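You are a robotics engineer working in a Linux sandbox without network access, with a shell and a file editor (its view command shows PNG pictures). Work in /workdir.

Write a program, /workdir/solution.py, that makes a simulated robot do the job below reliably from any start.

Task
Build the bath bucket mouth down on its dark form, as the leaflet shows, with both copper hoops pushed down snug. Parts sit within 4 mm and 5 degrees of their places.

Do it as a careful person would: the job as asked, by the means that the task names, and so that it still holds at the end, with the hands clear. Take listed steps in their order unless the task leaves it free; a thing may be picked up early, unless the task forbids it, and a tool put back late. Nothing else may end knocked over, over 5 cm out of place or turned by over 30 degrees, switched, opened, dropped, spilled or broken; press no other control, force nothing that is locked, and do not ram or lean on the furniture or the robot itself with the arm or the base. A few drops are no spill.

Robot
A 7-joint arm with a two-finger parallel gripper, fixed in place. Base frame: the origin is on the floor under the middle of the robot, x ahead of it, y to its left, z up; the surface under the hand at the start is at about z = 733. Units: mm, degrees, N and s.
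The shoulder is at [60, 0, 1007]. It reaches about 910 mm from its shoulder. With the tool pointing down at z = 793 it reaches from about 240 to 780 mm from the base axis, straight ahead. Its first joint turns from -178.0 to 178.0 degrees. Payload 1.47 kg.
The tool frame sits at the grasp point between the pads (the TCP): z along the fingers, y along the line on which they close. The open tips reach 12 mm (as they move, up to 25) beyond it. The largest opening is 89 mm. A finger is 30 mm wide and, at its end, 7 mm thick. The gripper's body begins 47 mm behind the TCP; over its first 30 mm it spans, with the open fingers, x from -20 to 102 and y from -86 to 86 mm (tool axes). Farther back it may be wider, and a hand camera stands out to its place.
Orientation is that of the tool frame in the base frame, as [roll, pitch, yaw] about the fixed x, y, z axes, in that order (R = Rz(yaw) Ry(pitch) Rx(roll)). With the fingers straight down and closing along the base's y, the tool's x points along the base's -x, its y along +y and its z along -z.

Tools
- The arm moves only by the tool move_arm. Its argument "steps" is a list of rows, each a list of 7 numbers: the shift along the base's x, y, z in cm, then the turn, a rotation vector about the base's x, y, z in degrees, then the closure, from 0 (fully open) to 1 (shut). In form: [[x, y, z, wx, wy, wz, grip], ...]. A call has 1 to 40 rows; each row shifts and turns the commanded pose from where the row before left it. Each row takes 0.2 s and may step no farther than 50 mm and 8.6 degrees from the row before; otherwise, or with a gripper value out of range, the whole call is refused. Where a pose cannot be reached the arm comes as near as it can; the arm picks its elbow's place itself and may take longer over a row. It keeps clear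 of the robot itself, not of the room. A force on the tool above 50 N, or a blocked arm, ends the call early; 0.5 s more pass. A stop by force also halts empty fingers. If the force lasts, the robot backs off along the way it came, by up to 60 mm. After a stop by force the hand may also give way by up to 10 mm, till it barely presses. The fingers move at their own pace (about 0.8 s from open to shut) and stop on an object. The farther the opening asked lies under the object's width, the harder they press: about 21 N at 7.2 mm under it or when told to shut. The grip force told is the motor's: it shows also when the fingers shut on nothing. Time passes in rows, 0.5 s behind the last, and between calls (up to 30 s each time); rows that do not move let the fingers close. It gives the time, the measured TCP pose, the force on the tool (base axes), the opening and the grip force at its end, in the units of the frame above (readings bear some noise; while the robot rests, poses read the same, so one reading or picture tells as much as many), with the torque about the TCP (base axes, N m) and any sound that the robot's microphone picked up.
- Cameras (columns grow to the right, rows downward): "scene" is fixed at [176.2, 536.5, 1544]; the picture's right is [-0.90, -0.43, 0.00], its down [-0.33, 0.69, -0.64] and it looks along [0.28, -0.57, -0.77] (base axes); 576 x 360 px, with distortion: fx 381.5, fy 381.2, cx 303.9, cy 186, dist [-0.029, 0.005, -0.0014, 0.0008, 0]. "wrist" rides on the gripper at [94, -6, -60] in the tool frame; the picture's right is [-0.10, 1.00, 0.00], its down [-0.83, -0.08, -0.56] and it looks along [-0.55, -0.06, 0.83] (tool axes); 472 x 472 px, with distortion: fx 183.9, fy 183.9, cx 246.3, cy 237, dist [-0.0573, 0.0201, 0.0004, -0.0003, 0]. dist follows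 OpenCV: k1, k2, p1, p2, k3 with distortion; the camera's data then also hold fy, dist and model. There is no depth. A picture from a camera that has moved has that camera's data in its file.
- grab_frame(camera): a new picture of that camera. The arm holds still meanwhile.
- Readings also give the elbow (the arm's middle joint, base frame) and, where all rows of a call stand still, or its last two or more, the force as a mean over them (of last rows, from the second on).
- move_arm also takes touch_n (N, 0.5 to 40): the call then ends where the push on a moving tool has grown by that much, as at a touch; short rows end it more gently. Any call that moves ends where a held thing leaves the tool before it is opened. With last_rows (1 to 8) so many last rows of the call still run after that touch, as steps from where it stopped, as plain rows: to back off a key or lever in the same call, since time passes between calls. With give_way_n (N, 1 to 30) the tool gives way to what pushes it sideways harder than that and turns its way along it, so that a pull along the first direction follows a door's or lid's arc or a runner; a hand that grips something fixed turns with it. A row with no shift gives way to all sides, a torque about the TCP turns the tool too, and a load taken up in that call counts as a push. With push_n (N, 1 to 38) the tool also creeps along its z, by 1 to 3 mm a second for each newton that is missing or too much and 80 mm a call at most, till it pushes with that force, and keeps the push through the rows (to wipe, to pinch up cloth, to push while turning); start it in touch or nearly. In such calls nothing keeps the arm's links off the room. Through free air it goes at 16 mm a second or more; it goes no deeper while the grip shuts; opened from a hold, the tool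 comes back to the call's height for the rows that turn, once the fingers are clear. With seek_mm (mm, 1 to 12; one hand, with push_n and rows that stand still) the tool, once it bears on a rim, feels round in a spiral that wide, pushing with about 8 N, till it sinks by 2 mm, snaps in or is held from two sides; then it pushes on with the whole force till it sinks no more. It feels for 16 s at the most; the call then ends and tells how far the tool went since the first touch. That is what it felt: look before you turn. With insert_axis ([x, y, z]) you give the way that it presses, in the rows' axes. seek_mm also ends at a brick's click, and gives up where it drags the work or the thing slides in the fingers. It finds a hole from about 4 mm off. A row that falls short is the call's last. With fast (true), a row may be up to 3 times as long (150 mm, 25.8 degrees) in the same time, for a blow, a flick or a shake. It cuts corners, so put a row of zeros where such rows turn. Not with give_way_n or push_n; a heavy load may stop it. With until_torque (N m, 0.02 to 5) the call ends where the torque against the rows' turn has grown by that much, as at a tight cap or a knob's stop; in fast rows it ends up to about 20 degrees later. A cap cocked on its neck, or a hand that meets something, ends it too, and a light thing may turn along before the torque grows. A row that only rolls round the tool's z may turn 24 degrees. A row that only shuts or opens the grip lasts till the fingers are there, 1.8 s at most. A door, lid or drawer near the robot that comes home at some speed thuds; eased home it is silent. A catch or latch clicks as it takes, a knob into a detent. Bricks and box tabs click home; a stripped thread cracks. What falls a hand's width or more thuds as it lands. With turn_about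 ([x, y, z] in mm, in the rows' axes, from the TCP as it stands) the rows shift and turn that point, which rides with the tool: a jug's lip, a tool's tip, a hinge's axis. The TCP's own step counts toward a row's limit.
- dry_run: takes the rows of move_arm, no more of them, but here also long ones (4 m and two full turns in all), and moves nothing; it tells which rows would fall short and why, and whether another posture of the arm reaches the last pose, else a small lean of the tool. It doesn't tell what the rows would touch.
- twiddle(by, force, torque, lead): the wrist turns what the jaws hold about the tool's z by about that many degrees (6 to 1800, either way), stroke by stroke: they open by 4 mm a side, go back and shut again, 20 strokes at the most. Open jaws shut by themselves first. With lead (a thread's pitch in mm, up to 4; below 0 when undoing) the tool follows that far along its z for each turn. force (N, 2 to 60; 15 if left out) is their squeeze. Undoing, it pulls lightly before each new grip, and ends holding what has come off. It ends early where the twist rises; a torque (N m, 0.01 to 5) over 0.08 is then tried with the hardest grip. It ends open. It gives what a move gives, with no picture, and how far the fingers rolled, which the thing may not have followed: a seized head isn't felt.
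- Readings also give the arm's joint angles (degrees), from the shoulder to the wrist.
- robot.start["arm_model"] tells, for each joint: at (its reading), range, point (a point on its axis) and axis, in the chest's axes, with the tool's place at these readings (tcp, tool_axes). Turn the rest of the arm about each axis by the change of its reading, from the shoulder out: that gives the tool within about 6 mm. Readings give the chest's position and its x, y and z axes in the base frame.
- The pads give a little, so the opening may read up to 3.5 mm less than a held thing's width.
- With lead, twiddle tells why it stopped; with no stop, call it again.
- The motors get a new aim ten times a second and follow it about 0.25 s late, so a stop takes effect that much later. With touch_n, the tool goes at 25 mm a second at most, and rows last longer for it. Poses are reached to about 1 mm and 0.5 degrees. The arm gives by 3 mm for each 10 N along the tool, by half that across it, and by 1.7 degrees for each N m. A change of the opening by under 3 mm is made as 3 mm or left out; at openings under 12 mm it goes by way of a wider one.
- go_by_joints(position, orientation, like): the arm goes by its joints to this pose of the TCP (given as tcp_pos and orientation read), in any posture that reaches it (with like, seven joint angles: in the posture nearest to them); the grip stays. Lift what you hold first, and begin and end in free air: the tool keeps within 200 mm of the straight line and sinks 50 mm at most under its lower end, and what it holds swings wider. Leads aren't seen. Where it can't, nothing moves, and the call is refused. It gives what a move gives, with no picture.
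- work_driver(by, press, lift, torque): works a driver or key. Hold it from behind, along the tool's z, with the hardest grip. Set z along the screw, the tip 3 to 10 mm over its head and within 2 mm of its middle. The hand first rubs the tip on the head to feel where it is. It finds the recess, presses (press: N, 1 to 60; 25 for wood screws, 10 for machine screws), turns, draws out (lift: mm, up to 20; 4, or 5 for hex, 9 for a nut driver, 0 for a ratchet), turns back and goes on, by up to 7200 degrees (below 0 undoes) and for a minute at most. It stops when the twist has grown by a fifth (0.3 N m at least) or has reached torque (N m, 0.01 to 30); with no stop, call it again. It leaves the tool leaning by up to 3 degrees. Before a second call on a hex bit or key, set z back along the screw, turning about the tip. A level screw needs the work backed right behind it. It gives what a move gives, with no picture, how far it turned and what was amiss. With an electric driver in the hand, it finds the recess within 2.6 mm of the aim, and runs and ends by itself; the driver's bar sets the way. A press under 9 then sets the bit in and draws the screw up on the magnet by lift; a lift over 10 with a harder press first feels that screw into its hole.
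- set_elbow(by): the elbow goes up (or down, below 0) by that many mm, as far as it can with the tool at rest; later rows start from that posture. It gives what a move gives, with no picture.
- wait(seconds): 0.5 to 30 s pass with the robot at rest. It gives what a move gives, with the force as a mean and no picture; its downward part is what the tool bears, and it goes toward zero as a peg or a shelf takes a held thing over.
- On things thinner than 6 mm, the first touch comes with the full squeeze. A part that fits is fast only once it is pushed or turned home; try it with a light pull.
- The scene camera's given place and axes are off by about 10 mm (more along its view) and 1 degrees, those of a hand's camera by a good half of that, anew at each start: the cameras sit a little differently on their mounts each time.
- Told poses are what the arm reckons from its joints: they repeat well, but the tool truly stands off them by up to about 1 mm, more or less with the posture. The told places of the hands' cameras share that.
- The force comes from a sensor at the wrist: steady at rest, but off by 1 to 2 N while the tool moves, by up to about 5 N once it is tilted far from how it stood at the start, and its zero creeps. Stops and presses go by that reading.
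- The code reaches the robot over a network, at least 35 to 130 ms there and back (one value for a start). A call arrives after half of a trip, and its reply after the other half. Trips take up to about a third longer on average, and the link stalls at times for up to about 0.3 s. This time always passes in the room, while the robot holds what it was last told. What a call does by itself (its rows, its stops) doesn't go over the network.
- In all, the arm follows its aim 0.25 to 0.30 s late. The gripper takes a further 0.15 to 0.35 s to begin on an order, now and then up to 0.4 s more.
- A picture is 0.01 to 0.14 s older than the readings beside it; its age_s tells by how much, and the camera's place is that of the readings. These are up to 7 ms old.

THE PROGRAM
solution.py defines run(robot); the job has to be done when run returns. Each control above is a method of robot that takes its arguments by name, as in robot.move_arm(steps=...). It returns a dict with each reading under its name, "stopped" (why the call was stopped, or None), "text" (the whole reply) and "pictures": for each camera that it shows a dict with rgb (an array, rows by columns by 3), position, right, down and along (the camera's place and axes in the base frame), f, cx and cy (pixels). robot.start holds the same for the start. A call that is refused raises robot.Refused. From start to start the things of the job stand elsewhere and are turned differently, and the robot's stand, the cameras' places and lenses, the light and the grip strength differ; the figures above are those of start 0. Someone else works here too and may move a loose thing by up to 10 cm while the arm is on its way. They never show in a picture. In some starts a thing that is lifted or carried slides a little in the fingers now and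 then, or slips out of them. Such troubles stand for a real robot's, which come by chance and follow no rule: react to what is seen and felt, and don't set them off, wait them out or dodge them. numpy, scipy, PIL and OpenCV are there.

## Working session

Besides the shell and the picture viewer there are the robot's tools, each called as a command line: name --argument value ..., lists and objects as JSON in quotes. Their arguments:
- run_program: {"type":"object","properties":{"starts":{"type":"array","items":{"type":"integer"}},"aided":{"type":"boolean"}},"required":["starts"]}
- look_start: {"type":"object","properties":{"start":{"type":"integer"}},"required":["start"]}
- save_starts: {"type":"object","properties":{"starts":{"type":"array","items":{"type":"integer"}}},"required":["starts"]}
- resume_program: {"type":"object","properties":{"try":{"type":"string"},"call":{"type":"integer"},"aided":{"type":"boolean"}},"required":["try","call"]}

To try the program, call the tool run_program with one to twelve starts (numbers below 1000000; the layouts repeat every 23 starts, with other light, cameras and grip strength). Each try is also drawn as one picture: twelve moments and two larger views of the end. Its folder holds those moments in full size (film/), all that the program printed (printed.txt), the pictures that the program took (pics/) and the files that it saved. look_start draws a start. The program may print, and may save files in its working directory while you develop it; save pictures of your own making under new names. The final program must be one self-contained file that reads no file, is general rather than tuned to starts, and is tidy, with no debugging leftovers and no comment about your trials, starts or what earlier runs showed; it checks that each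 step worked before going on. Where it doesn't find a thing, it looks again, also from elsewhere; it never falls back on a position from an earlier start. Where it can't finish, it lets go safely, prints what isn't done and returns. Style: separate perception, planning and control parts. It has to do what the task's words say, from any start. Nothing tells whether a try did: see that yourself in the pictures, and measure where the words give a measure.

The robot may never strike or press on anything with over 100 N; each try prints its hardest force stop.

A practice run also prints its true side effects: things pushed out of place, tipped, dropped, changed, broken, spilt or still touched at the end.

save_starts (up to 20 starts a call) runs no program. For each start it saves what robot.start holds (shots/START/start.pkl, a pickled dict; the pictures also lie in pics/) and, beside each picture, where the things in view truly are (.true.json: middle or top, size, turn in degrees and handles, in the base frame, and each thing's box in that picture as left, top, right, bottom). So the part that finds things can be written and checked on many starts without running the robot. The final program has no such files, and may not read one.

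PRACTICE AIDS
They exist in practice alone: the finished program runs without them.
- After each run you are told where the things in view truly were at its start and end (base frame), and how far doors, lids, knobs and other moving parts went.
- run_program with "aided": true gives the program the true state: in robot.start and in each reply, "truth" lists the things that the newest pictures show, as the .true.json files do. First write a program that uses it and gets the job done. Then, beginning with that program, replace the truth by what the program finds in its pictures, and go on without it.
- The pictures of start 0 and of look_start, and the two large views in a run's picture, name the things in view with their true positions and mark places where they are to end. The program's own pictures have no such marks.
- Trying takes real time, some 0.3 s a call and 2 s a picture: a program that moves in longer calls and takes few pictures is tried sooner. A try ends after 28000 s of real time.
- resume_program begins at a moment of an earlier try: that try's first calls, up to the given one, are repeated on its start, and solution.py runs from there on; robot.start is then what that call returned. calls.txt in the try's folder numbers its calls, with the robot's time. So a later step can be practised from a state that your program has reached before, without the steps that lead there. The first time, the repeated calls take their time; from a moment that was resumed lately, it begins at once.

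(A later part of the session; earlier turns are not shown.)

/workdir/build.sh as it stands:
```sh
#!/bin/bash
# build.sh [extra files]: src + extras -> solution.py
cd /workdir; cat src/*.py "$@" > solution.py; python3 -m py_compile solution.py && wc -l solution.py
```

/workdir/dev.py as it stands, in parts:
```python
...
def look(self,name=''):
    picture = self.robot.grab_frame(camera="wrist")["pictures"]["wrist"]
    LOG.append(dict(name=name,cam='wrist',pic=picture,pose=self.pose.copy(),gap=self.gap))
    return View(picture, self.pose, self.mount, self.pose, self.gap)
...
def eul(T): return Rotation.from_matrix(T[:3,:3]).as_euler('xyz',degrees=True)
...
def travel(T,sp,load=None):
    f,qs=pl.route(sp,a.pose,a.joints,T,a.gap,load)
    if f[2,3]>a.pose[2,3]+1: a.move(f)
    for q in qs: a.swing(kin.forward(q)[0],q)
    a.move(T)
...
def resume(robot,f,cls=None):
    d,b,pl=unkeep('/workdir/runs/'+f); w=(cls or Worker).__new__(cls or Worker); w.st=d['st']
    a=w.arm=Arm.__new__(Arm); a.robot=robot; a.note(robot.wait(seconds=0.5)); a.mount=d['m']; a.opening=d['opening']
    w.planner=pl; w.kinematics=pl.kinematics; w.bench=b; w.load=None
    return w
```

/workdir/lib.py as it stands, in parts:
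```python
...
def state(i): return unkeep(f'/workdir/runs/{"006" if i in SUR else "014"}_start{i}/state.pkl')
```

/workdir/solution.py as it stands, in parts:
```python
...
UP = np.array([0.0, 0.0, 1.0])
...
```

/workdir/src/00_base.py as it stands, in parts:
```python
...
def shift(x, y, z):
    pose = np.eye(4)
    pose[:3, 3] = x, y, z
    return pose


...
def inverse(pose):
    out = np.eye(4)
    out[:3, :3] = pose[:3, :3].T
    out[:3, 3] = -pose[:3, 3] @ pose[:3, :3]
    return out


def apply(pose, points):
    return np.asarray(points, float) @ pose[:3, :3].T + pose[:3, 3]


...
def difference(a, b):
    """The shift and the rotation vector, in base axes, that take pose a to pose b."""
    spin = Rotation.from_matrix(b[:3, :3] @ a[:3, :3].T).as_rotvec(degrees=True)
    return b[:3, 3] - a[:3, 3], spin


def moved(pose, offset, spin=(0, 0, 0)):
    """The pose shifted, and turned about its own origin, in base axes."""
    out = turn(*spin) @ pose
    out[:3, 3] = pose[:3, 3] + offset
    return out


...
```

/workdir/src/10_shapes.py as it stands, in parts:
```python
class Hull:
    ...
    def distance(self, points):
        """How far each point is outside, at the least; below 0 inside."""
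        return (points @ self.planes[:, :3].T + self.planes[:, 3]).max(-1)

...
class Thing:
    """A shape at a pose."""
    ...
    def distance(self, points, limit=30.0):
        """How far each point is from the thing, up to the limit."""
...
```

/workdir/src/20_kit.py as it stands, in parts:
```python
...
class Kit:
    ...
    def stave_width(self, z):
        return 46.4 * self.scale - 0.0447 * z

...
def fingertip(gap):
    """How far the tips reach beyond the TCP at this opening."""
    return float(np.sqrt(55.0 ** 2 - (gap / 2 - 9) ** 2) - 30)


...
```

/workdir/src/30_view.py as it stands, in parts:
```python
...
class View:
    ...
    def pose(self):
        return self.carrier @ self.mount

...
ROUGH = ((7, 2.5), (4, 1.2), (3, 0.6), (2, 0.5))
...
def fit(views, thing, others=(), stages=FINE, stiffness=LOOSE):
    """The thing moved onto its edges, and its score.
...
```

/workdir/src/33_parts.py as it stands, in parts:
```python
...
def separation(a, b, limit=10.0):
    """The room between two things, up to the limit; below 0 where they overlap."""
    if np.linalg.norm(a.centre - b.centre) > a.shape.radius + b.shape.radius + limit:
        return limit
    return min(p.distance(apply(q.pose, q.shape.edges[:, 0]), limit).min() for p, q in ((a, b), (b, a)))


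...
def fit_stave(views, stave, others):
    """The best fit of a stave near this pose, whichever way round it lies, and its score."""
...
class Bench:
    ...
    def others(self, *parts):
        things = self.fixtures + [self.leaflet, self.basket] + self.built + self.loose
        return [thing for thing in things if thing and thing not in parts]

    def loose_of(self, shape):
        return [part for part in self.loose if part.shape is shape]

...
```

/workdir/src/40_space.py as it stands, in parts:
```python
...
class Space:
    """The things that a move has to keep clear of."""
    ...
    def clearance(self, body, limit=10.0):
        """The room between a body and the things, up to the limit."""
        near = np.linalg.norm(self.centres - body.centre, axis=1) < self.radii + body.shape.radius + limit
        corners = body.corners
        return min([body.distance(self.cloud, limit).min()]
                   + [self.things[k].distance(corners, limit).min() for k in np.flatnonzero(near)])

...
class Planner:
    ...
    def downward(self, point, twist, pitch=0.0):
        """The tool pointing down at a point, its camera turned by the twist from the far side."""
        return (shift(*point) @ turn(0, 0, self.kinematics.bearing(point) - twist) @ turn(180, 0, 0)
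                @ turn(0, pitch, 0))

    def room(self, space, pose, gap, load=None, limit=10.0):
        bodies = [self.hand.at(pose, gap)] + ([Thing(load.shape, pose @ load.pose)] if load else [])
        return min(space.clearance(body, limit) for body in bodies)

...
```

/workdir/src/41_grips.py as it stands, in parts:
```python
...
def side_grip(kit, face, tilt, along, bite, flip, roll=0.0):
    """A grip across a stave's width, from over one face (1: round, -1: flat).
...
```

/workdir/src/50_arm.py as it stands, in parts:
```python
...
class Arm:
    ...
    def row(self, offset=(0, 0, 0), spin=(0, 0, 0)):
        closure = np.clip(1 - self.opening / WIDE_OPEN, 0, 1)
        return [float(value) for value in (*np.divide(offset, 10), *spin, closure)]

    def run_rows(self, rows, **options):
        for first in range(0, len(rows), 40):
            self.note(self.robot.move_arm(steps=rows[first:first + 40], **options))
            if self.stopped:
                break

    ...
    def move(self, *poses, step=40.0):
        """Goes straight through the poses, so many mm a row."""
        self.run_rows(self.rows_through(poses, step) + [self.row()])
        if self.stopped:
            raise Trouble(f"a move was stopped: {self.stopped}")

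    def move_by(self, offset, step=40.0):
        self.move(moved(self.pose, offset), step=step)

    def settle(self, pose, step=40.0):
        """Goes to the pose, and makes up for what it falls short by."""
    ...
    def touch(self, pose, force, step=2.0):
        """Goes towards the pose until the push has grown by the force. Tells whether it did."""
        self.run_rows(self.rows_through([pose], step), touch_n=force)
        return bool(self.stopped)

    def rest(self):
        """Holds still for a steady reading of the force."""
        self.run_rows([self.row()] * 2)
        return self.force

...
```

View /workdir/v/a.png

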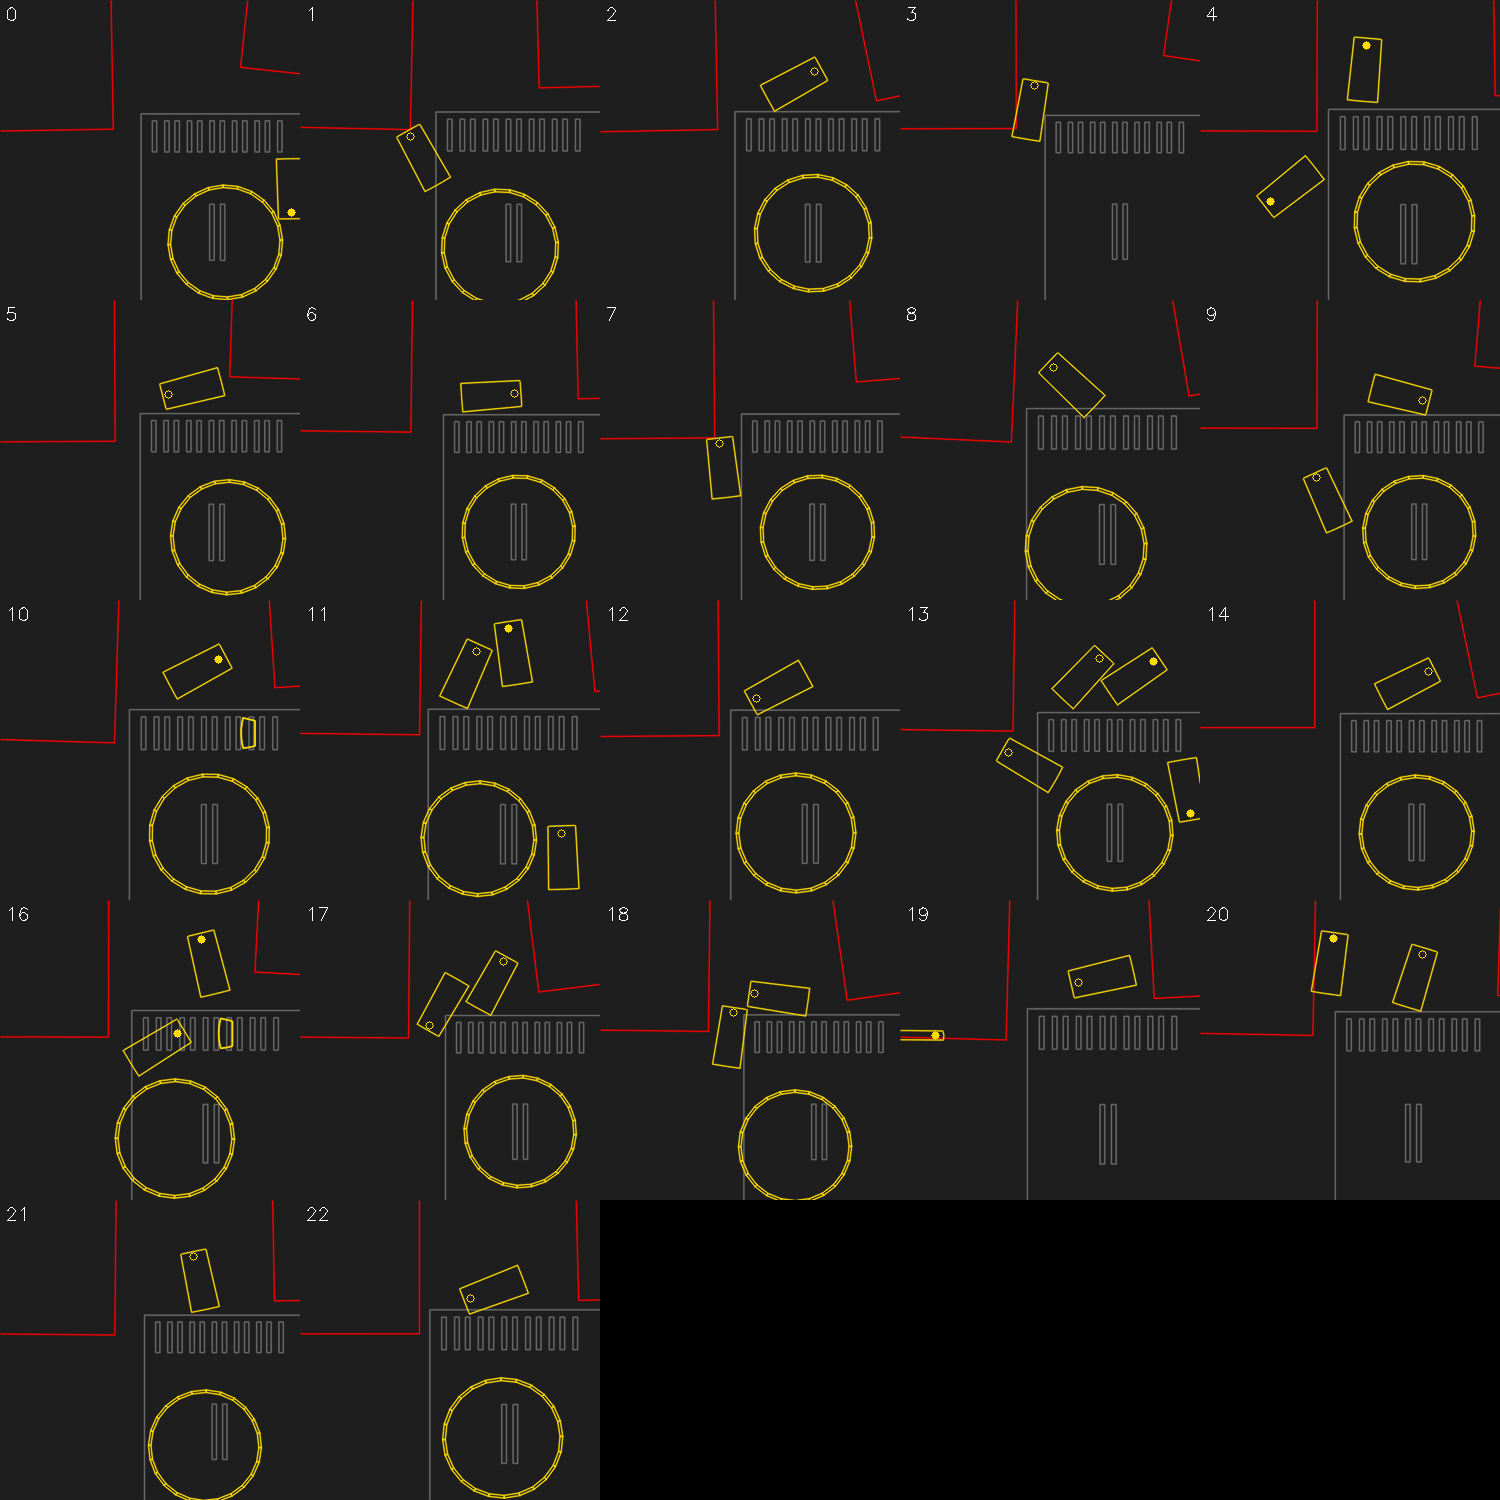

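```bash
cd /workdir && python3 - <<'E'
s=open('src/33_parts.py').read()
s=s.replace('''    return min(p.distance(apply(q.pose, q.shape.edges[:, 0]), limit).min() for p, q in ((a, b), (b, a)))''','''    return min(p.distance(apply(q.pose, np.vstack([q.shape.edges[:, 0], q.shape.hulls[0].centre])), limit).min()
               for p, q in ((a, b), (b, a)))''')
open('src/33_parts.py','w').write(s)
E
cat > e5.py <<'E'
def main(robot):
    w=resume(robot,'014_start19/state.pkl'); a=w.arm; b=w.bench; kit=b.kit; pl=w.planner; B=b.board
    b.loose=[t for t in b.loose if apply(inverse(B),t.centre)[1]<550]
    def near(x,y): return min(b.loose_of(kit.stave),key=lambda t:np.linalg.norm(t.centre-apply(B,(x,y,0))))
    t=near(-73,-146); a.grip(62)
    for beta,flip,along,roll in ((0,1,10,0),(22,1,28,0),(-45,1,-10,0),(-58,1,-25,0),(0,1,0,8)):
        b.loose.remove(t); sp=Space(b.others())
        def grip(t):
            bite=7
            for _ in range(3): bite+=min(pl.room(sp,t.pose@side_grip(kit,-1,beta,along,bite,fl,roll).local,kit.stave_width(along),limit=1),0)+1e-3
            return side_grip(kit,-1,beta,along,bite,fl,roll),bite
        fl=1
        if (t.pose@side_grip(kit,-1,beta,along,3,1).local)[:3,0]@t.pose[:3,2]<0: fl=-1
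        g,bite=grip(t); G=t.pose@g.local
        w.travel(moved(G,50*UP+40*t.pose[:3,1])); V=[a.look()]; a.move(moved(G,25*UP)); V.append(a.look())
        t,sc=fit_stave(V,t,b.others()); c=sp.clearance(t); t=Thing(t.shape,moved(t.pose,-c*UP)); g,bite=grip(t); G=t.pose@g.local
        a.settle(G,15); f0=a.force; a.grip(0); f=a.force-f0; a.move_by(50*UP,20); v=a.look('held'); H=inverse(g.local)
        h,s2=fit([v],Thing(kit.stave,a.pose@H),(),ROUGH); D=inverse(a.pose@H)@h.pose
        print(beta,roll,round(sc,2),round(c,1),round(bite,1),f,a.gap,round(g.width,1),'held',round(s2,2),D[:3,3].round(1),eul(D).round(1))
        if beta==22:
            P=a.pose; Q=moved(P,120*UP,-t.pose[:3,1]*np.sign(np.cross(t.pose[:3,2],UP)@-t.pose[:3,1])*80); a.move(moved(P,120*UP),Q); v=a.look('held')
            h,s2=fit([v],Thing(kit.stave,a.pose@H),(),ROUGH); D=inverse(a.pose@H)@h.pose
            print('  upright',h.pose[2,2],round(s2,2),D[:3,3].round(1),eul(D).round(1)); a.move(moved(P,120*UP),P)
        a.move(moved(G,2*UP),step=20); a.grip(62); a.move_by(40*UP); b.loose.append(t)
    t=near(202,284); b.loose.remove(t); a.grip(0)
    for pitch,F in ((0,3),(25,3)):
        top=t.centre+UP*5.3
        C=pl.downward(top,0,pitch); C=C@shift(15*(pitch>0),0,-fingertip(0))
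        w.travel(moved(C,60*UP)); V=[a.look()]; a.move(moved(C,6*UP)); 
        hit=a.touch(moved(C,-5*UP),F,1); print('touch',hit,a.pose[2,3]-C[2,3],a.rest())
        a.move_by(-1.3*UP); print(a.rest()); d=B[:3,:3]@[20,25*(1 if pitch else -1),0]
        a.run_rows([a.row(d/8)]*8); print(a.force); a.move_by(60*UP); V=[a.look('drag')]; a.move_by(B[:3,1]*50); V.append(a.look())
        r=[fit_stave(V,Thing(t.shape,moved(t.pose,d*u)),b.others()) for u in (0,.33,.66,1)]; n,sc=max(r,key=lambda x:x[1])
        print('drag',d,*difference(t.pose,n.pose),sc); t=n
E
./build.sh dev.py e5.py
```

```text
1382 solution.py
```

resume_program --try "014_start19" --call 57

```text
start 19: the program crashed; ended at 80 s after 4 calls; force stops 1, the hardest at 50 N; side effects: oke form is still touched; picture: runs/015_start19/film.png
truly, at the start (base frame, mm): bucket bottom middle [397.0, 189.0, 821.0], turned -175.0 degrees; bucket stave middle [565.0, 117.0, 793.0], turned 94.0 degrees; bucket stave middle [571.0, 158.0, 793.0], turned 94.0 degrees; bucket stave middle [568.0, 198.0, 793.0], turned 94.0 degrees; bucket stave middle [585.0, 264.0, 794.0], turned 94.0 degrees; bucket stave middle [657.0, 240.0, 737.0], turned -47.0 degrees; bucket stave middle [520.0, 321.0, 793.0], turned 150.0 degrees; bucket stave middle [415.0, -210.0, 746.0], turned 132.0 degrees; bucket stave middle [602.0, -260.0, 793.0], turned -86.0 degrees; bucket stave middle [605.0, -300.0, 793.0], turned -86.0 degrees; bucket stave middle [608.0, -339.0, 793.0], turned -86.0 degrees; bucket stave middle [611.0, -379.0, 793.0], turned -86.0 degrees; bucket stave middle [614.0, -419.0, 793.0], turned -86.0 degrees; large copper hoop middle [378.0, 254.0, 749.0], turned -88.0 degrees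; small copper hoop middle [446.0, -372.0, 749.0], turned -163.0 degrees; bucket form middle [477.0, -59.0, 785.0], turned -86.0 degrees
truly, at the end (base frame, mm): bucket bottom middle [397.0, 189.0, 821.0], turned -175.0 degrees; bucket stave middle [571.0, 158.0, 793.0], turned 94.0 degrees; bucket stave middle [568.0, 198.0, 793.0], turned 94.0 degrees; bucket stave middle [585.0, 264.0, 794.0], turned 94.0 degrees; bucket stave middle [657.0, 240.0, 737.0], turned -47.0 degrees; bucket stave middle [520.0, 321.0, 793.0], turned 150.0 degrees; bucket stave middle [415.0, -210.0, 746.0], turned 132.0 degrees; bucket stave middle [602.0, -260.0, 793.0], turned -86.0 degrees; bucket stave middle [605.0, -300.0, 793.0], turned -86.0 degrees; bucket stave middle [608.0, -339.0, 793.0], turned -86.0 degrees; bucket stave middle [611.0, -379.0, 793.0], turned -86.0 degrees; bucket stave middle [614.0, -419.0, 793.0], turned -86.0 degrees; large copper hoop middle [378.0, 254.0, 749.0], turned -88.0 degrees; small copper hoop middle [446.0, -372.0, 749.0], turned -163.0 degrees; bucket form middle [477.0, -59.0, 785.0], turned -86.0 degrees; bucket work board middle [457.0, -61.0, 751.0], turned -86.0 degrees
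Traceback (most recent call last):
  File "solution.py", line 1319, in run
    try: main(robot)
         ~~~~^^^^^^^
  File "solution.py", line 1363, in main
    w.travel(moved(G,50*UP+40*t.pose[:3,1])); V=[a.look()]; a.move(moved(G,25*UP)); V.append(a.look())
    ~~~~~~~~^^^^^^^^^^^^^^^^^^^^^^^^^^^^^^^^
  File "solution.py", line 1242, in travel
    arm.move(goal)
    ~~~~~~~~^^^^^^
  File "solution.py", line 1173, in move
    raise Trouble(f"a move was stopped: {self.stopped}")
<run_path>.Trouble: a move was stopped: stopped in row 3: the force on the tool passed its limit at 50 N (the readings are from after the stop); the commanded pose is now the measured one
```

```bash
cd /workdir && ls && wc -l src/*.py && cat src/00_base.py src/20_kit.py
```

```text
__pycache__
build.sh
dev.py
e1.py
e2.py
e3.py
e4.py
e5.py
lib.py
mont.py
old
pics
runs
shots
solution.py
src
start0
t.py
t2.py
truth.py
v
  107 src/00_base.py
  122 src/10_shapes.py
   92 src/20_kit.py
  183 src/30_view.py
   61 src/31_board.py
   78 src/32_lines.py
  222 src/33_parts.py
  175 src/40_space.py
   87 src/41_grips.py
   89 src/50_arm.py
   91 src/60_job.py
 1307 total
"""Builds a stave bucket mouth down on its form: bottom, twelve staves, two hoops.

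Lengths are in mm, angles in degrees and forces in N. A pose is a 4 x 4 matrix in the base frame.
"""
import collections
import functools
import itertools

import cv2
import numpy as np
from scipy import ndimage
from scipy.spatial import ConvexHull
from scipy.spatial.transform import Rotation

# ======================================================================================
# Geometry
# ======================================================================================

UP = np.array([0.0, 0.0, 1.0])


class Trouble(Exception):
    """A step did not work out."""


def unit(v):
    v = np.asarray(v, float)
    return v / np.maximum(np.linalg.norm(v, axis=-1, keepdims=True), 1e-12)


def wrap(angle, period=360.0):
    return (angle + period / 2) % period - period / 2


def heading(v):
    return float(np.degrees(np.arctan2(v[1], v[0])))


def level(angle):
    """The horizontal unit vector(s) with this heading."""
    a = np.radians(angle)
    return np.stack([np.cos(a), np.sin(a), np.zeros_like(a)], -1)


def angle_between(a, b):
    return float(np.degrees(np.arccos(np.clip(unit(a) @ unit(b), -1, 1))))


def shift(x, y, z):
    pose = np.eye(4)
    pose[:3, 3] = x, y, z
    return pose


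def turn(x, y, z):
    """The rotation by this rotation vector."""
    pose = np.eye(4)
    pose[:3, :3] = cv2.Rodrigues(np.radians([x, y, z]))[0]
    return pose


def inverse(pose):
    out = np.eye(4)
    out[:3, :3] = pose[:3, :3].T
    out[:3, 3] = -pose[:3, 3] @ pose[:3, :3]
    return out


def apply(pose, points):
    return np.asarray(points, float) @ pose[:3, :3].T + pose[:3, 3]


def frame(origin, z, x=None, y=None):
    """The pose with this z axis, and its x or y axis as near as can be to the given one."""
    z = unit(z)
    y = unit(np.cross(z, x if y is None else np.cross(y, z)))
    pose = np.eye(4)
    pose[:3] = np.column_stack([np.cross(y, z), y, z, origin])
    return pose


def difference(a, b):
    """The shift and the rotation vector, in base axes, that take pose a to pose b."""
    spin = Rotation.from_matrix(b[:3, :3] @ a[:3, :3].T).as_rotvec(degrees=True)
    return b[:3, 3] - a[:3, 3], spin


def moved(pose, offset, spin=(0, 0, 0)):
    """The pose shifted, and turned about its own origin, in base axes."""
    out = turn(*spin) @ pose
    out[:3, 3] = pose[:3, 3] + offset
    return out


def between(a, b, step, step_angle):
    """Evenly spaced poses on the straight way from a (left out) to b."""
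    offset, spin = difference(a, b)
    count = int(np.ceil(max(np.linalg.norm(offset) / step, np.linalg.norm(spin) / step_angle, 1)))
    return [moved(a, offset * k / count, spin * k / count) for k in range(1, count + 1)]


def pose_of(reading):
    pose = shift(*reading["tcp_pos"])
    pose[:3, :3] = Rotation.from_euler("xyz", reading["orientation"], degrees=True).as_matrix()
    return pose


# ======================================================================================
# The kit and the hand
# ======================================================================================

STAVES = 12
LEAN = 4.95


class Kit:
    """The shapes of the kit, which are known up to one common scale.

    The board's frame lies under the form's middle, with x towards the racks. A stave's frame lies
    in its middle, with x out of its round face and z along that face to the narrow end.
    """

    def __init__(self, scale):
        s = self.scale = scale
        self.floor, self.lip, self.deck, self.rim = s * np.array([11.4, 20.0, 84.7, 111.4])
        self.board_thickness = 8.5 * s
        self.stave_thickness, self.stave_length = 10.3 * s, 100.4 * s
        self.bottom_apothem, self.bottom_thickness = 77.1 * s, 9.5 * s
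        self.hoop_radii, self.hoop_wall, self.hoop_height = s * np.array([94.5, 90.1]), 3.0 * s, 15.6 * s
        self.slots = [s * np.array([104.6, side * (166.7 + 38.06 * k), 0])
                      for side in (-1, 1) for k in range(6)]
        self.stand = s * np.array([-57.0, 261.7, 0])

        self.board = box(*s * np.array([(-180.7, 142.6), (-390.1, 390.1), (-8.5, 0)]), spacing=10)
        self.form = (loft(s * dodecagon(84.6, 11.4), s * dodecagon(78.25, 84.7))
                     + loft(s * circle(112.3, 0, 60), s * circle(112.3, 11.4, 60), spacing=8)
                     + ring(*s * np.array([(96.4, 96.4), (106.6, 106.6), (11.4, 20.0)])))
        self.slot = self.wall_pair(26.2, 6.65, 14.15, 18.5)
        self.stand_walls = self.wall_pair(47.4, 5.3, 12.8, 27.0)
        self.bottom = loft(s * dodecagon(77.1, -4.75), s * dodecagon(77.1, 4.75))
        self.stave = loft(self.stave_end(-50), self.stave_end(50))
        self.hoops = [self.hoop(radius) for radius in self.hoop_radii]

    def wall_pair(self, half_length, inner, outer, height):
        walls = [box(*self.scale * np.array([(-half_length, half_length), ys, (0, height)]), spacing=7)
                 for ys in ((inner, outer), (-outer, -inner))]
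        return walls[0] + walls[1]

    def stave_end(self, z):
        flat = 79.3 - z * np.tan(np.radians(LEAN))
        half = flat * np.tan(np.radians(15))
        outline = np.vstack([(flat, -half, 0), (flat + 10.3) * level(np.linspace(-15, 15, 7)), (flat, half, 0)])
        return self.scale * apply(turn(0, LEAN, 0), outline + (-84.45, 0, z))

    def hoop(self, radius):
        zs = np.array([-0.5, 0.5]) * self.hoop_height
        radii = radius - zs * np.tan(np.radians(LEAN))
        return ring(radii - self.hoop_wall / 2, radii + self.hoop_wall / 2, zs)

    def stave_width(self, z):
        return 46.4 * self.scale - 0.0447 * z

    def outer_radius(self, height):
        """The finished bucket's radius at this height over the board."""
        return 95.0 * self.scale - (height - self.floor) * np.tan(np.radians(LEAN))

    def seat(self, number):
        """Where this stave belongs, in the board's frame; the leaflet starts in front."""
        return (turn(0, 0, 180 + 360 / STAVES * number) @ shift(86.0 * self.scale, 0, 61.4 * self.scale)
                @ turn(0, -LEAN, 0))

    def in_slot(self, slot, side):
        """A stave that stands in this slot with its round face to the left (1) or right (-1)."""
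        return shift(*slot) @ turn(0, 0, 90 * side) @ turn(0, -LEAN, 0) @ shift(0, 0, self.stave_length / 2)

    def fixtures(self, board):
        """The board with all that is fixed to it."""
        return ([Thing(self.board, board), Thing(self.form, board),
                 Thing(self.stand_walls, board @ shift(*self.stand))]
                + [Thing(self.slot, board @ shift(*slot)) for slot in self.slots])


def fingertip(gap):
    """How far the tips reach beyond the TCP at this opening."""
    return float(np.sqrt(55.0 ** 2 - (gap / 2 - 9) ** 2) - 30)


def hand_boxes(gap):
    """The gripper at this opening, as (x, y, z) ranges in the tool's frame."""
    tip, pad = fingertip(gap), gap / 2
    finger = [((-15, 15), (pad, pad + 7), (tip - 12, tip)),
              ((-16, 16), (pad, pad + 13), (tip - 42, tip - 12)),
              ((-16, 16), (pad * 0.7, pad + 20), (tip - 56, tip - 42)),
              ((-16, 16), (pad * 0.4, pad + 33), (tip - 64, tip - 56)),
              ((-16, 16), (0, 52 + 0.78 * pad), (-85, tip - 64))]
    mirrored = [(xs, (-ys[1], -ys[0]), zs) for xs, ys, zs in finger]
    return finger + mirrored + [((-28, 28), (-51, 51), (-82, -46)), ((-60, 38), (-51, 51), (-175, -82))]
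```

```bash
cd /workdir && cat src/40_space.py src/41_grips.py
```

```text
# ======================================================================================
# Planning: reach and clearance
# ======================================================================================


class Kinematics:
    """The arm's joints, from the model that the robot tells."""

    def __init__(self, start):
        model = start["arm_model"]
        chest = shift(*start["chest position"])
        chest[:3, :3] = np.transpose(start["chest axes"])
        self.rest = np.array(model["at"])
        self.low, self.high = np.transpose(model["range"])
        self.points = apply(chest, model["point"])
        self.axes = unit(model["axis"] @ chest[:3, :3].T)
        self.tool = chest @ frame(model["tcp"], model["tool_axes"][2], x=model["tool_axes"][0])
        self.shoulder = self.points[0]
        self.span = np.linalg.norm(self.points[[3, 5]] - self.points[[0, 3]], axis=1).sum()
        self.wrist_depth = (self.tool[:3, 3] - self.points[5]) @ self.tool[:3, 2]

    def bearing(self, point):
        return heading(point - self.shoulder)

    def forward(self, joints):
        """The tool's pose, and a point on and the direction of each joint's axis."""
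        spin, offset = np.eye(3), np.zeros(3)
        points, axes = np.empty((7, 3)), np.empty((7, 3))
        for k, angle in enumerate(np.radians(joints - self.rest)):
            points[k], axes[k] = spin @ self.points[k] + offset, spin @ self.axes[k]
            spin = spin @ cv2.Rodrigues(self.axes[k] * angle)[0]
            offset = points[k] - spin @ self.points[k]
        pose = shift(*offset)
        pose[:3, :3] = spin
        return pose @ self.tool, points, axes

    def solve(self, pose, joints, elbow_up=False):
        """The joints nearest to the given ones that reach the pose with room to spare, or None."""
        joints = np.array(joints, float)
        for _ in range(25):
            now, points, axes = self.forward(joints)
            error = np.r_[(pose[:3, 3] - now[:3, 3]) / 300, cv2.Rodrigues(pose[:3, :3] @ now[:3, :3].T)[0].ravel()]
            if np.abs(error).max() < 0.002:
                joints[6] = wrap(joints[6]) if elbow_up else joints[6]
                bent = np.linalg.norm(points[5] - self.shoulder) < self.span - 6
                return joints if bent and np.minimum(joints - self.low, self.high - joints).min() > 4 else None
            jacobian = np.vstack([np.cross(axes, now[:3, 3] - points).T / 300, axes.T])
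            jacobian[:, 2] *= not elbow_up
            step = jacobian.T @ np.linalg.solve(jacobian @ jacobian.T + 0.001 * np.eye(6), error)
            joints += np.degrees(step / max(1, np.abs(step).max() / 0.5))
        return None

    def posture(self, pose):
        """The joints that reach the pose with the elbow up, or None."""
        wrist = apply(pose, [0, 0, -self.wrist_depth]) - self.shoulder
        if np.linalg.norm(wrist) > self.span + 76:
            return None
        seed = np.array([heading(wrist), 15, 0, 110, 0, 60, 0.0])
        now = self.forward(seed)[0]
        now = turn(*unit(np.cross(now[:3, 2], pose[:3, 2])) * angle_between(now[:3, 2], pose[:3, 2])) @ now
        seed[6] = heading(pose[:3, 0] @ now[:3, :3])
        return self.solve(pose, seed, elbow_up=True)

    def follow(self, poses, joints=None):
        """The joints at the end of straight moves through the poses, or None."""
        joints = self.posture(poses[0]) if joints is None else joints
        for a, b in zip(poses, poses[1:]):
            for pose in between(a, b, 60, 15):
                if joints is not None:
                    joints = self.solve(pose, joints)
        return joints

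    def forearm(self, joints):
        """Points along the middle of the arm from the elbow to the wrist."""
        tool, points, _ = self.forward(joints)
        return np.vstack([np.linspace(points[3], points[5], 8), apply(tool, [0, 0, -self.wrist_depth])])


class Hand:
    """The shape of the gripper with its camera and wrist."""

    def __init__(self, camera):
        x, y, z = camera
        self.fixed = [((20, x + 20), (y - 22, y + 22), (z - 50, z + 13)), ((-40, 40), (-40, 40), (-290, -175))]
        self.shapes = {}

    def at(self, pose, gap):
        gap = round(gap)
        if gap not in self.shapes:
            boxes = [box(*ranges, spacing=40) for ranges in hand_boxes(gap) + self.fixed]
            self.shapes[gap] = sum(boxes[1:], boxes[0])
        return Thing(self.shapes[gap], pose)


class Space:
    """The things that a move has to keep clear of."""

    ARM_RADIUS = 55.0

    def __init__(self, things):
        self.things = list(things)
        self.centres = np.array([thing.centre for thing in self.things])
        self.radii = np.array([thing.shape.radius for thing in self.things])
        self.cloud = np.vstack([apply(thing.pose, thing.shape.edges[:, 0]) for thing in self.things])

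    def clearance(self, body, limit=10.0):
        """The room between a body and the things, up to the limit."""
        near = np.linalg.norm(self.centres - body.centre, axis=1) < self.radii + body.shape.radius + limit
        corners = body.corners
        return min([body.distance(self.cloud, limit).min()]
                   + [self.things[k].distance(corners, limit).min() for k in np.flatnonzero(near)])

    def arm_clearance(self, points):
        return min(thing.distance(points, self.ARM_RADIUS + 20).min() for thing in self.things) - self.ARM_RADIUS


class Planner:
    """Checks moves for reach and clearance. A load is a thing whose pose is given in the tool's frame."""

    def __init__(self, start, camera):
        self.kinematics, self.hand = Kinematics(start), Hand(camera)

    def downward(self, point, twist, pitch=0.0):
        """The tool pointing down at a point, its camera turned by the twist from the far side."""
        return (shift(*point) @ turn(0, 0, self.kinematics.bearing(point) - twist) @ turn(180, 0, 0)
                @ turn(0, pitch, 0))

    def room(self, space, pose, gap, load=None, limit=10.0):
        bodies = [self.hand.at(pose, gap)] + ([Thing(load.shape, pose @ load.pose)] if load else [])
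        return min(space.clearance(body, limit) for body in bodies)

    def is_clear(self, space, poses, gap, load=None, margin=2.0, step=15.0):
        """Whether straight moves through the poses keep the margin."""
        way = [poses[0]] + [pose for a, b in zip(poses, poses[1:]) for pose in between(a, b, step, 10)]
        return all(self.room(space, pose, gap, load, margin + 1) >= margin for pose in way)

    def arm_is_clear(self, space, joints):
        return joints is not None and space.arm_clearance(self.kinematics.forearm(joints)) > 5

    def raised(self, pose, height):
        """The pose lifted to the height, and drawn in as far as the reach asks for."""
        lift = max(height - pose[2, 3], 0)
        for share in (0, 0.25, 0.6):
            above = moved(pose, lift * (UP - share * level(self.kinematics.bearing(pose[:3, 3]))))
            if lift == 0 or self.kinematics.posture(above) is not None:
                break
        return above

    def stops(self, start, goal):
        """The joints at which a swing has to stop over so that the tool does not sag on its way."""
        first, middle, last = (self.kinematics.forward(q)[0] for q in (start, (start + goal) / 2, goal))
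        sag = (first[:3, 3] + last[:3, 3]) / 2 - middle[:3, 3]
        if sag[2] < 40 and np.linalg.norm(sag) < 170:
            return [goal]
        joints = self.kinematics.solve(moved(middle, max(sag[2], 0) * UP), (start + goal) / 2)
        joints = (start + goal) / 2 if joints is None else joints
        return self.stops(start, joints) + self.stops(joints, goal)

    def swing_is_clear(self, space, start, goal, gap, load):
        count = int(np.abs((goal - start) * [3, 3, 2, 3, 2, 2, 1]).max() / 10) + 3
        return all(self.room(space, self.kinematics.forward(joints)[0], gap, load, 25) > 20
                   and self.arm_is_clear(space, joints) for joints in np.linspace(start, goal, count))

    def route(self, space, start, joints, goal, gap, load):
        """The pose to rise to, and the joints to swing through from there to above the goal."""
        for height in min(start[2, 3], goal[2, 3]) + np.arange(0, 450, 30):
            first, last = self.raised(start, height), self.raised(goal, height)
            ends = self.kinematics.follow([start, first], joints), self.kinematics.posture(last)
            if ends[0] is not None and ends[1] is not None:
                stops = self.stops(*ends)
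                if all(self.swing_is_clear(space, *leg, gap, load) for leg in zip([ends[0]] + stops, stops)):
                    return first, stops
        raise Trouble("there is no free way to a pose")


# ======================================================================================
# Planning: grips
# ======================================================================================

# `local` is the tool's pose in the part's frame, `width` what lies between the pads.
Grip = collections.namedtuple("Grip", "cost local width")
# `pose` is the tool's pose on the part, `before` the one that it comes from.
Grasp = collections.namedtuple("Grasp", "grip pose before opening")


def face_grips(kit):
    """Grips on the two faces of a stave's narrow end, which stands clear of the bucket's bottom."""
    grips = []
    for tilt, flip in itertools.product((0, 10, -10, 20, -20, 30, -30), (0, 180)):
        depth = 13.5 * kit.scale - 15 * abs(np.sin(np.radians(tilt)))
        local = (shift(0, 0, kit.stave_length / 2 - depth) @ turn(180 + tilt, 0, 0) @ turn(0, 0, 90 + flip)
                 @ shift(0, 0, -fingertip(kit.stave_thickness)))
        grips.append(Grip(abs(tilt), local, kit.stave_thickness))
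    return grips


def side_grip(kit, face, tilt, along, bite, flip, roll=0.0):
    """A grip across a stave's width, from over one face (1: round, -1: flat).

    The tool leans towards the narrow end by the tilt, and its tips reach past the stave's widest
    edges by the bite.
    """
    width = kit.stave_width(along)
    sine, cosine = abs(np.sin(np.radians(tilt))) + 1e-6, np.cos(np.radians(tilt))
    behind, ahead = bite * sine / cosine, min(bite * cosine / sine, (30 - bite * sine) / cosine)
    sense = 1 if tilt >= 0 else -1
    corner = np.array([2.1 * kit.scale - face * bite, 0, along + sense * (ahead - behind) / 2])
    tip = corner + 15 * np.array([face * sine, 0, -sense * cosine])
    local = (frame(tip, (-face * cosine, 0, -sense * sine), y=(0, flip, 0)) @ turn(roll, 0, 0)
             @ shift(0, 0, -fingertip(width)))
    return Grip(60 / (ahead + behind) + 30 / bite + abs(roll) + abs(along) / 10 + abs(tilt) / 20, local, width)


def side_grips(kit, stave, tilts, alongs):
    faces = [face for face in (1, -1) if face * stave.pose[2, 0] > -0.3]
    ways = itertools.product(faces, tilts, alongs, (7, 5.5, 4, 3, 2.2), (1, -1), (0, 5, -5))
    return sorted((side_grip(kit, *way) for way in ways), key=lambda grip: grip.cost)


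def grasps(planner, space, part, grips):
    """Those of the grips that the arm can reach and the hand has room for."""
    for grip in grips:
        pose = part.pose @ grip.local
        if pose[2, 2] > -0.3 or planner.room(space, pose, grip.width, limit=1.0) < 0:
            continue
        joints = planner.kinematics.posture(pose)
        if not planner.arm_is_clear(space, joints):
            continue
        for spare, before in itertools.product((14, 9, 5), (pose @ shift(0, 0, -30), moved(pose, 30 * UP))):
            if (planner.is_clear(space, [pose, before], grip.width + spare + 2, margin=0, step=6)
                    and planner.kinematics.follow([before, pose]) is not None):
                yield Grasp(grip, pose, before, grip.width + spare)
                break


def way_out(space, part):
    """A direction in which the part can be lifted off without taking anything along, or None."""
    least = min(space.clearance(part), 0) - 1.2
    for way in [UP] + list(unit(UP + 0.4 * level(np.arange(0, 360, 45)))):
        if all(space.clearance(Thing(part.shape, moved(part.pose, lift * way))) > least for lift in range(3, 40, 4)):
            return way
    return None


def set_downs(planner, space, shape, local, width, places):
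    """The tool's poses for those of the places where a part in this grip can be set down."""
    load = Thing(shape, inverse(local))
    for place in places:
        pose = place @ local
        if planner.room(space, pose, width + 16, limit=5.0) < 4:
            continue
        above = moved(pose, 30 * UP)
        if (planner.arm_is_clear(space, planner.kinematics.follow([above, pose, pose @ shift(0, 0, -25)]))
                and planner.is_clear(space, [moved(pose, UP), above], width, load, margin=-0.8)):
            yield pose


def slot_places(kit, board):
    return [board @ kit.in_slot(slot, side) @ shift(0, 0, -kit.stave_length / 2) @ turn(0, 3, 0)
            @ shift(0, 0, kit.stave_length / 2) for slot in kit.slots for side in (1, -1)]
```

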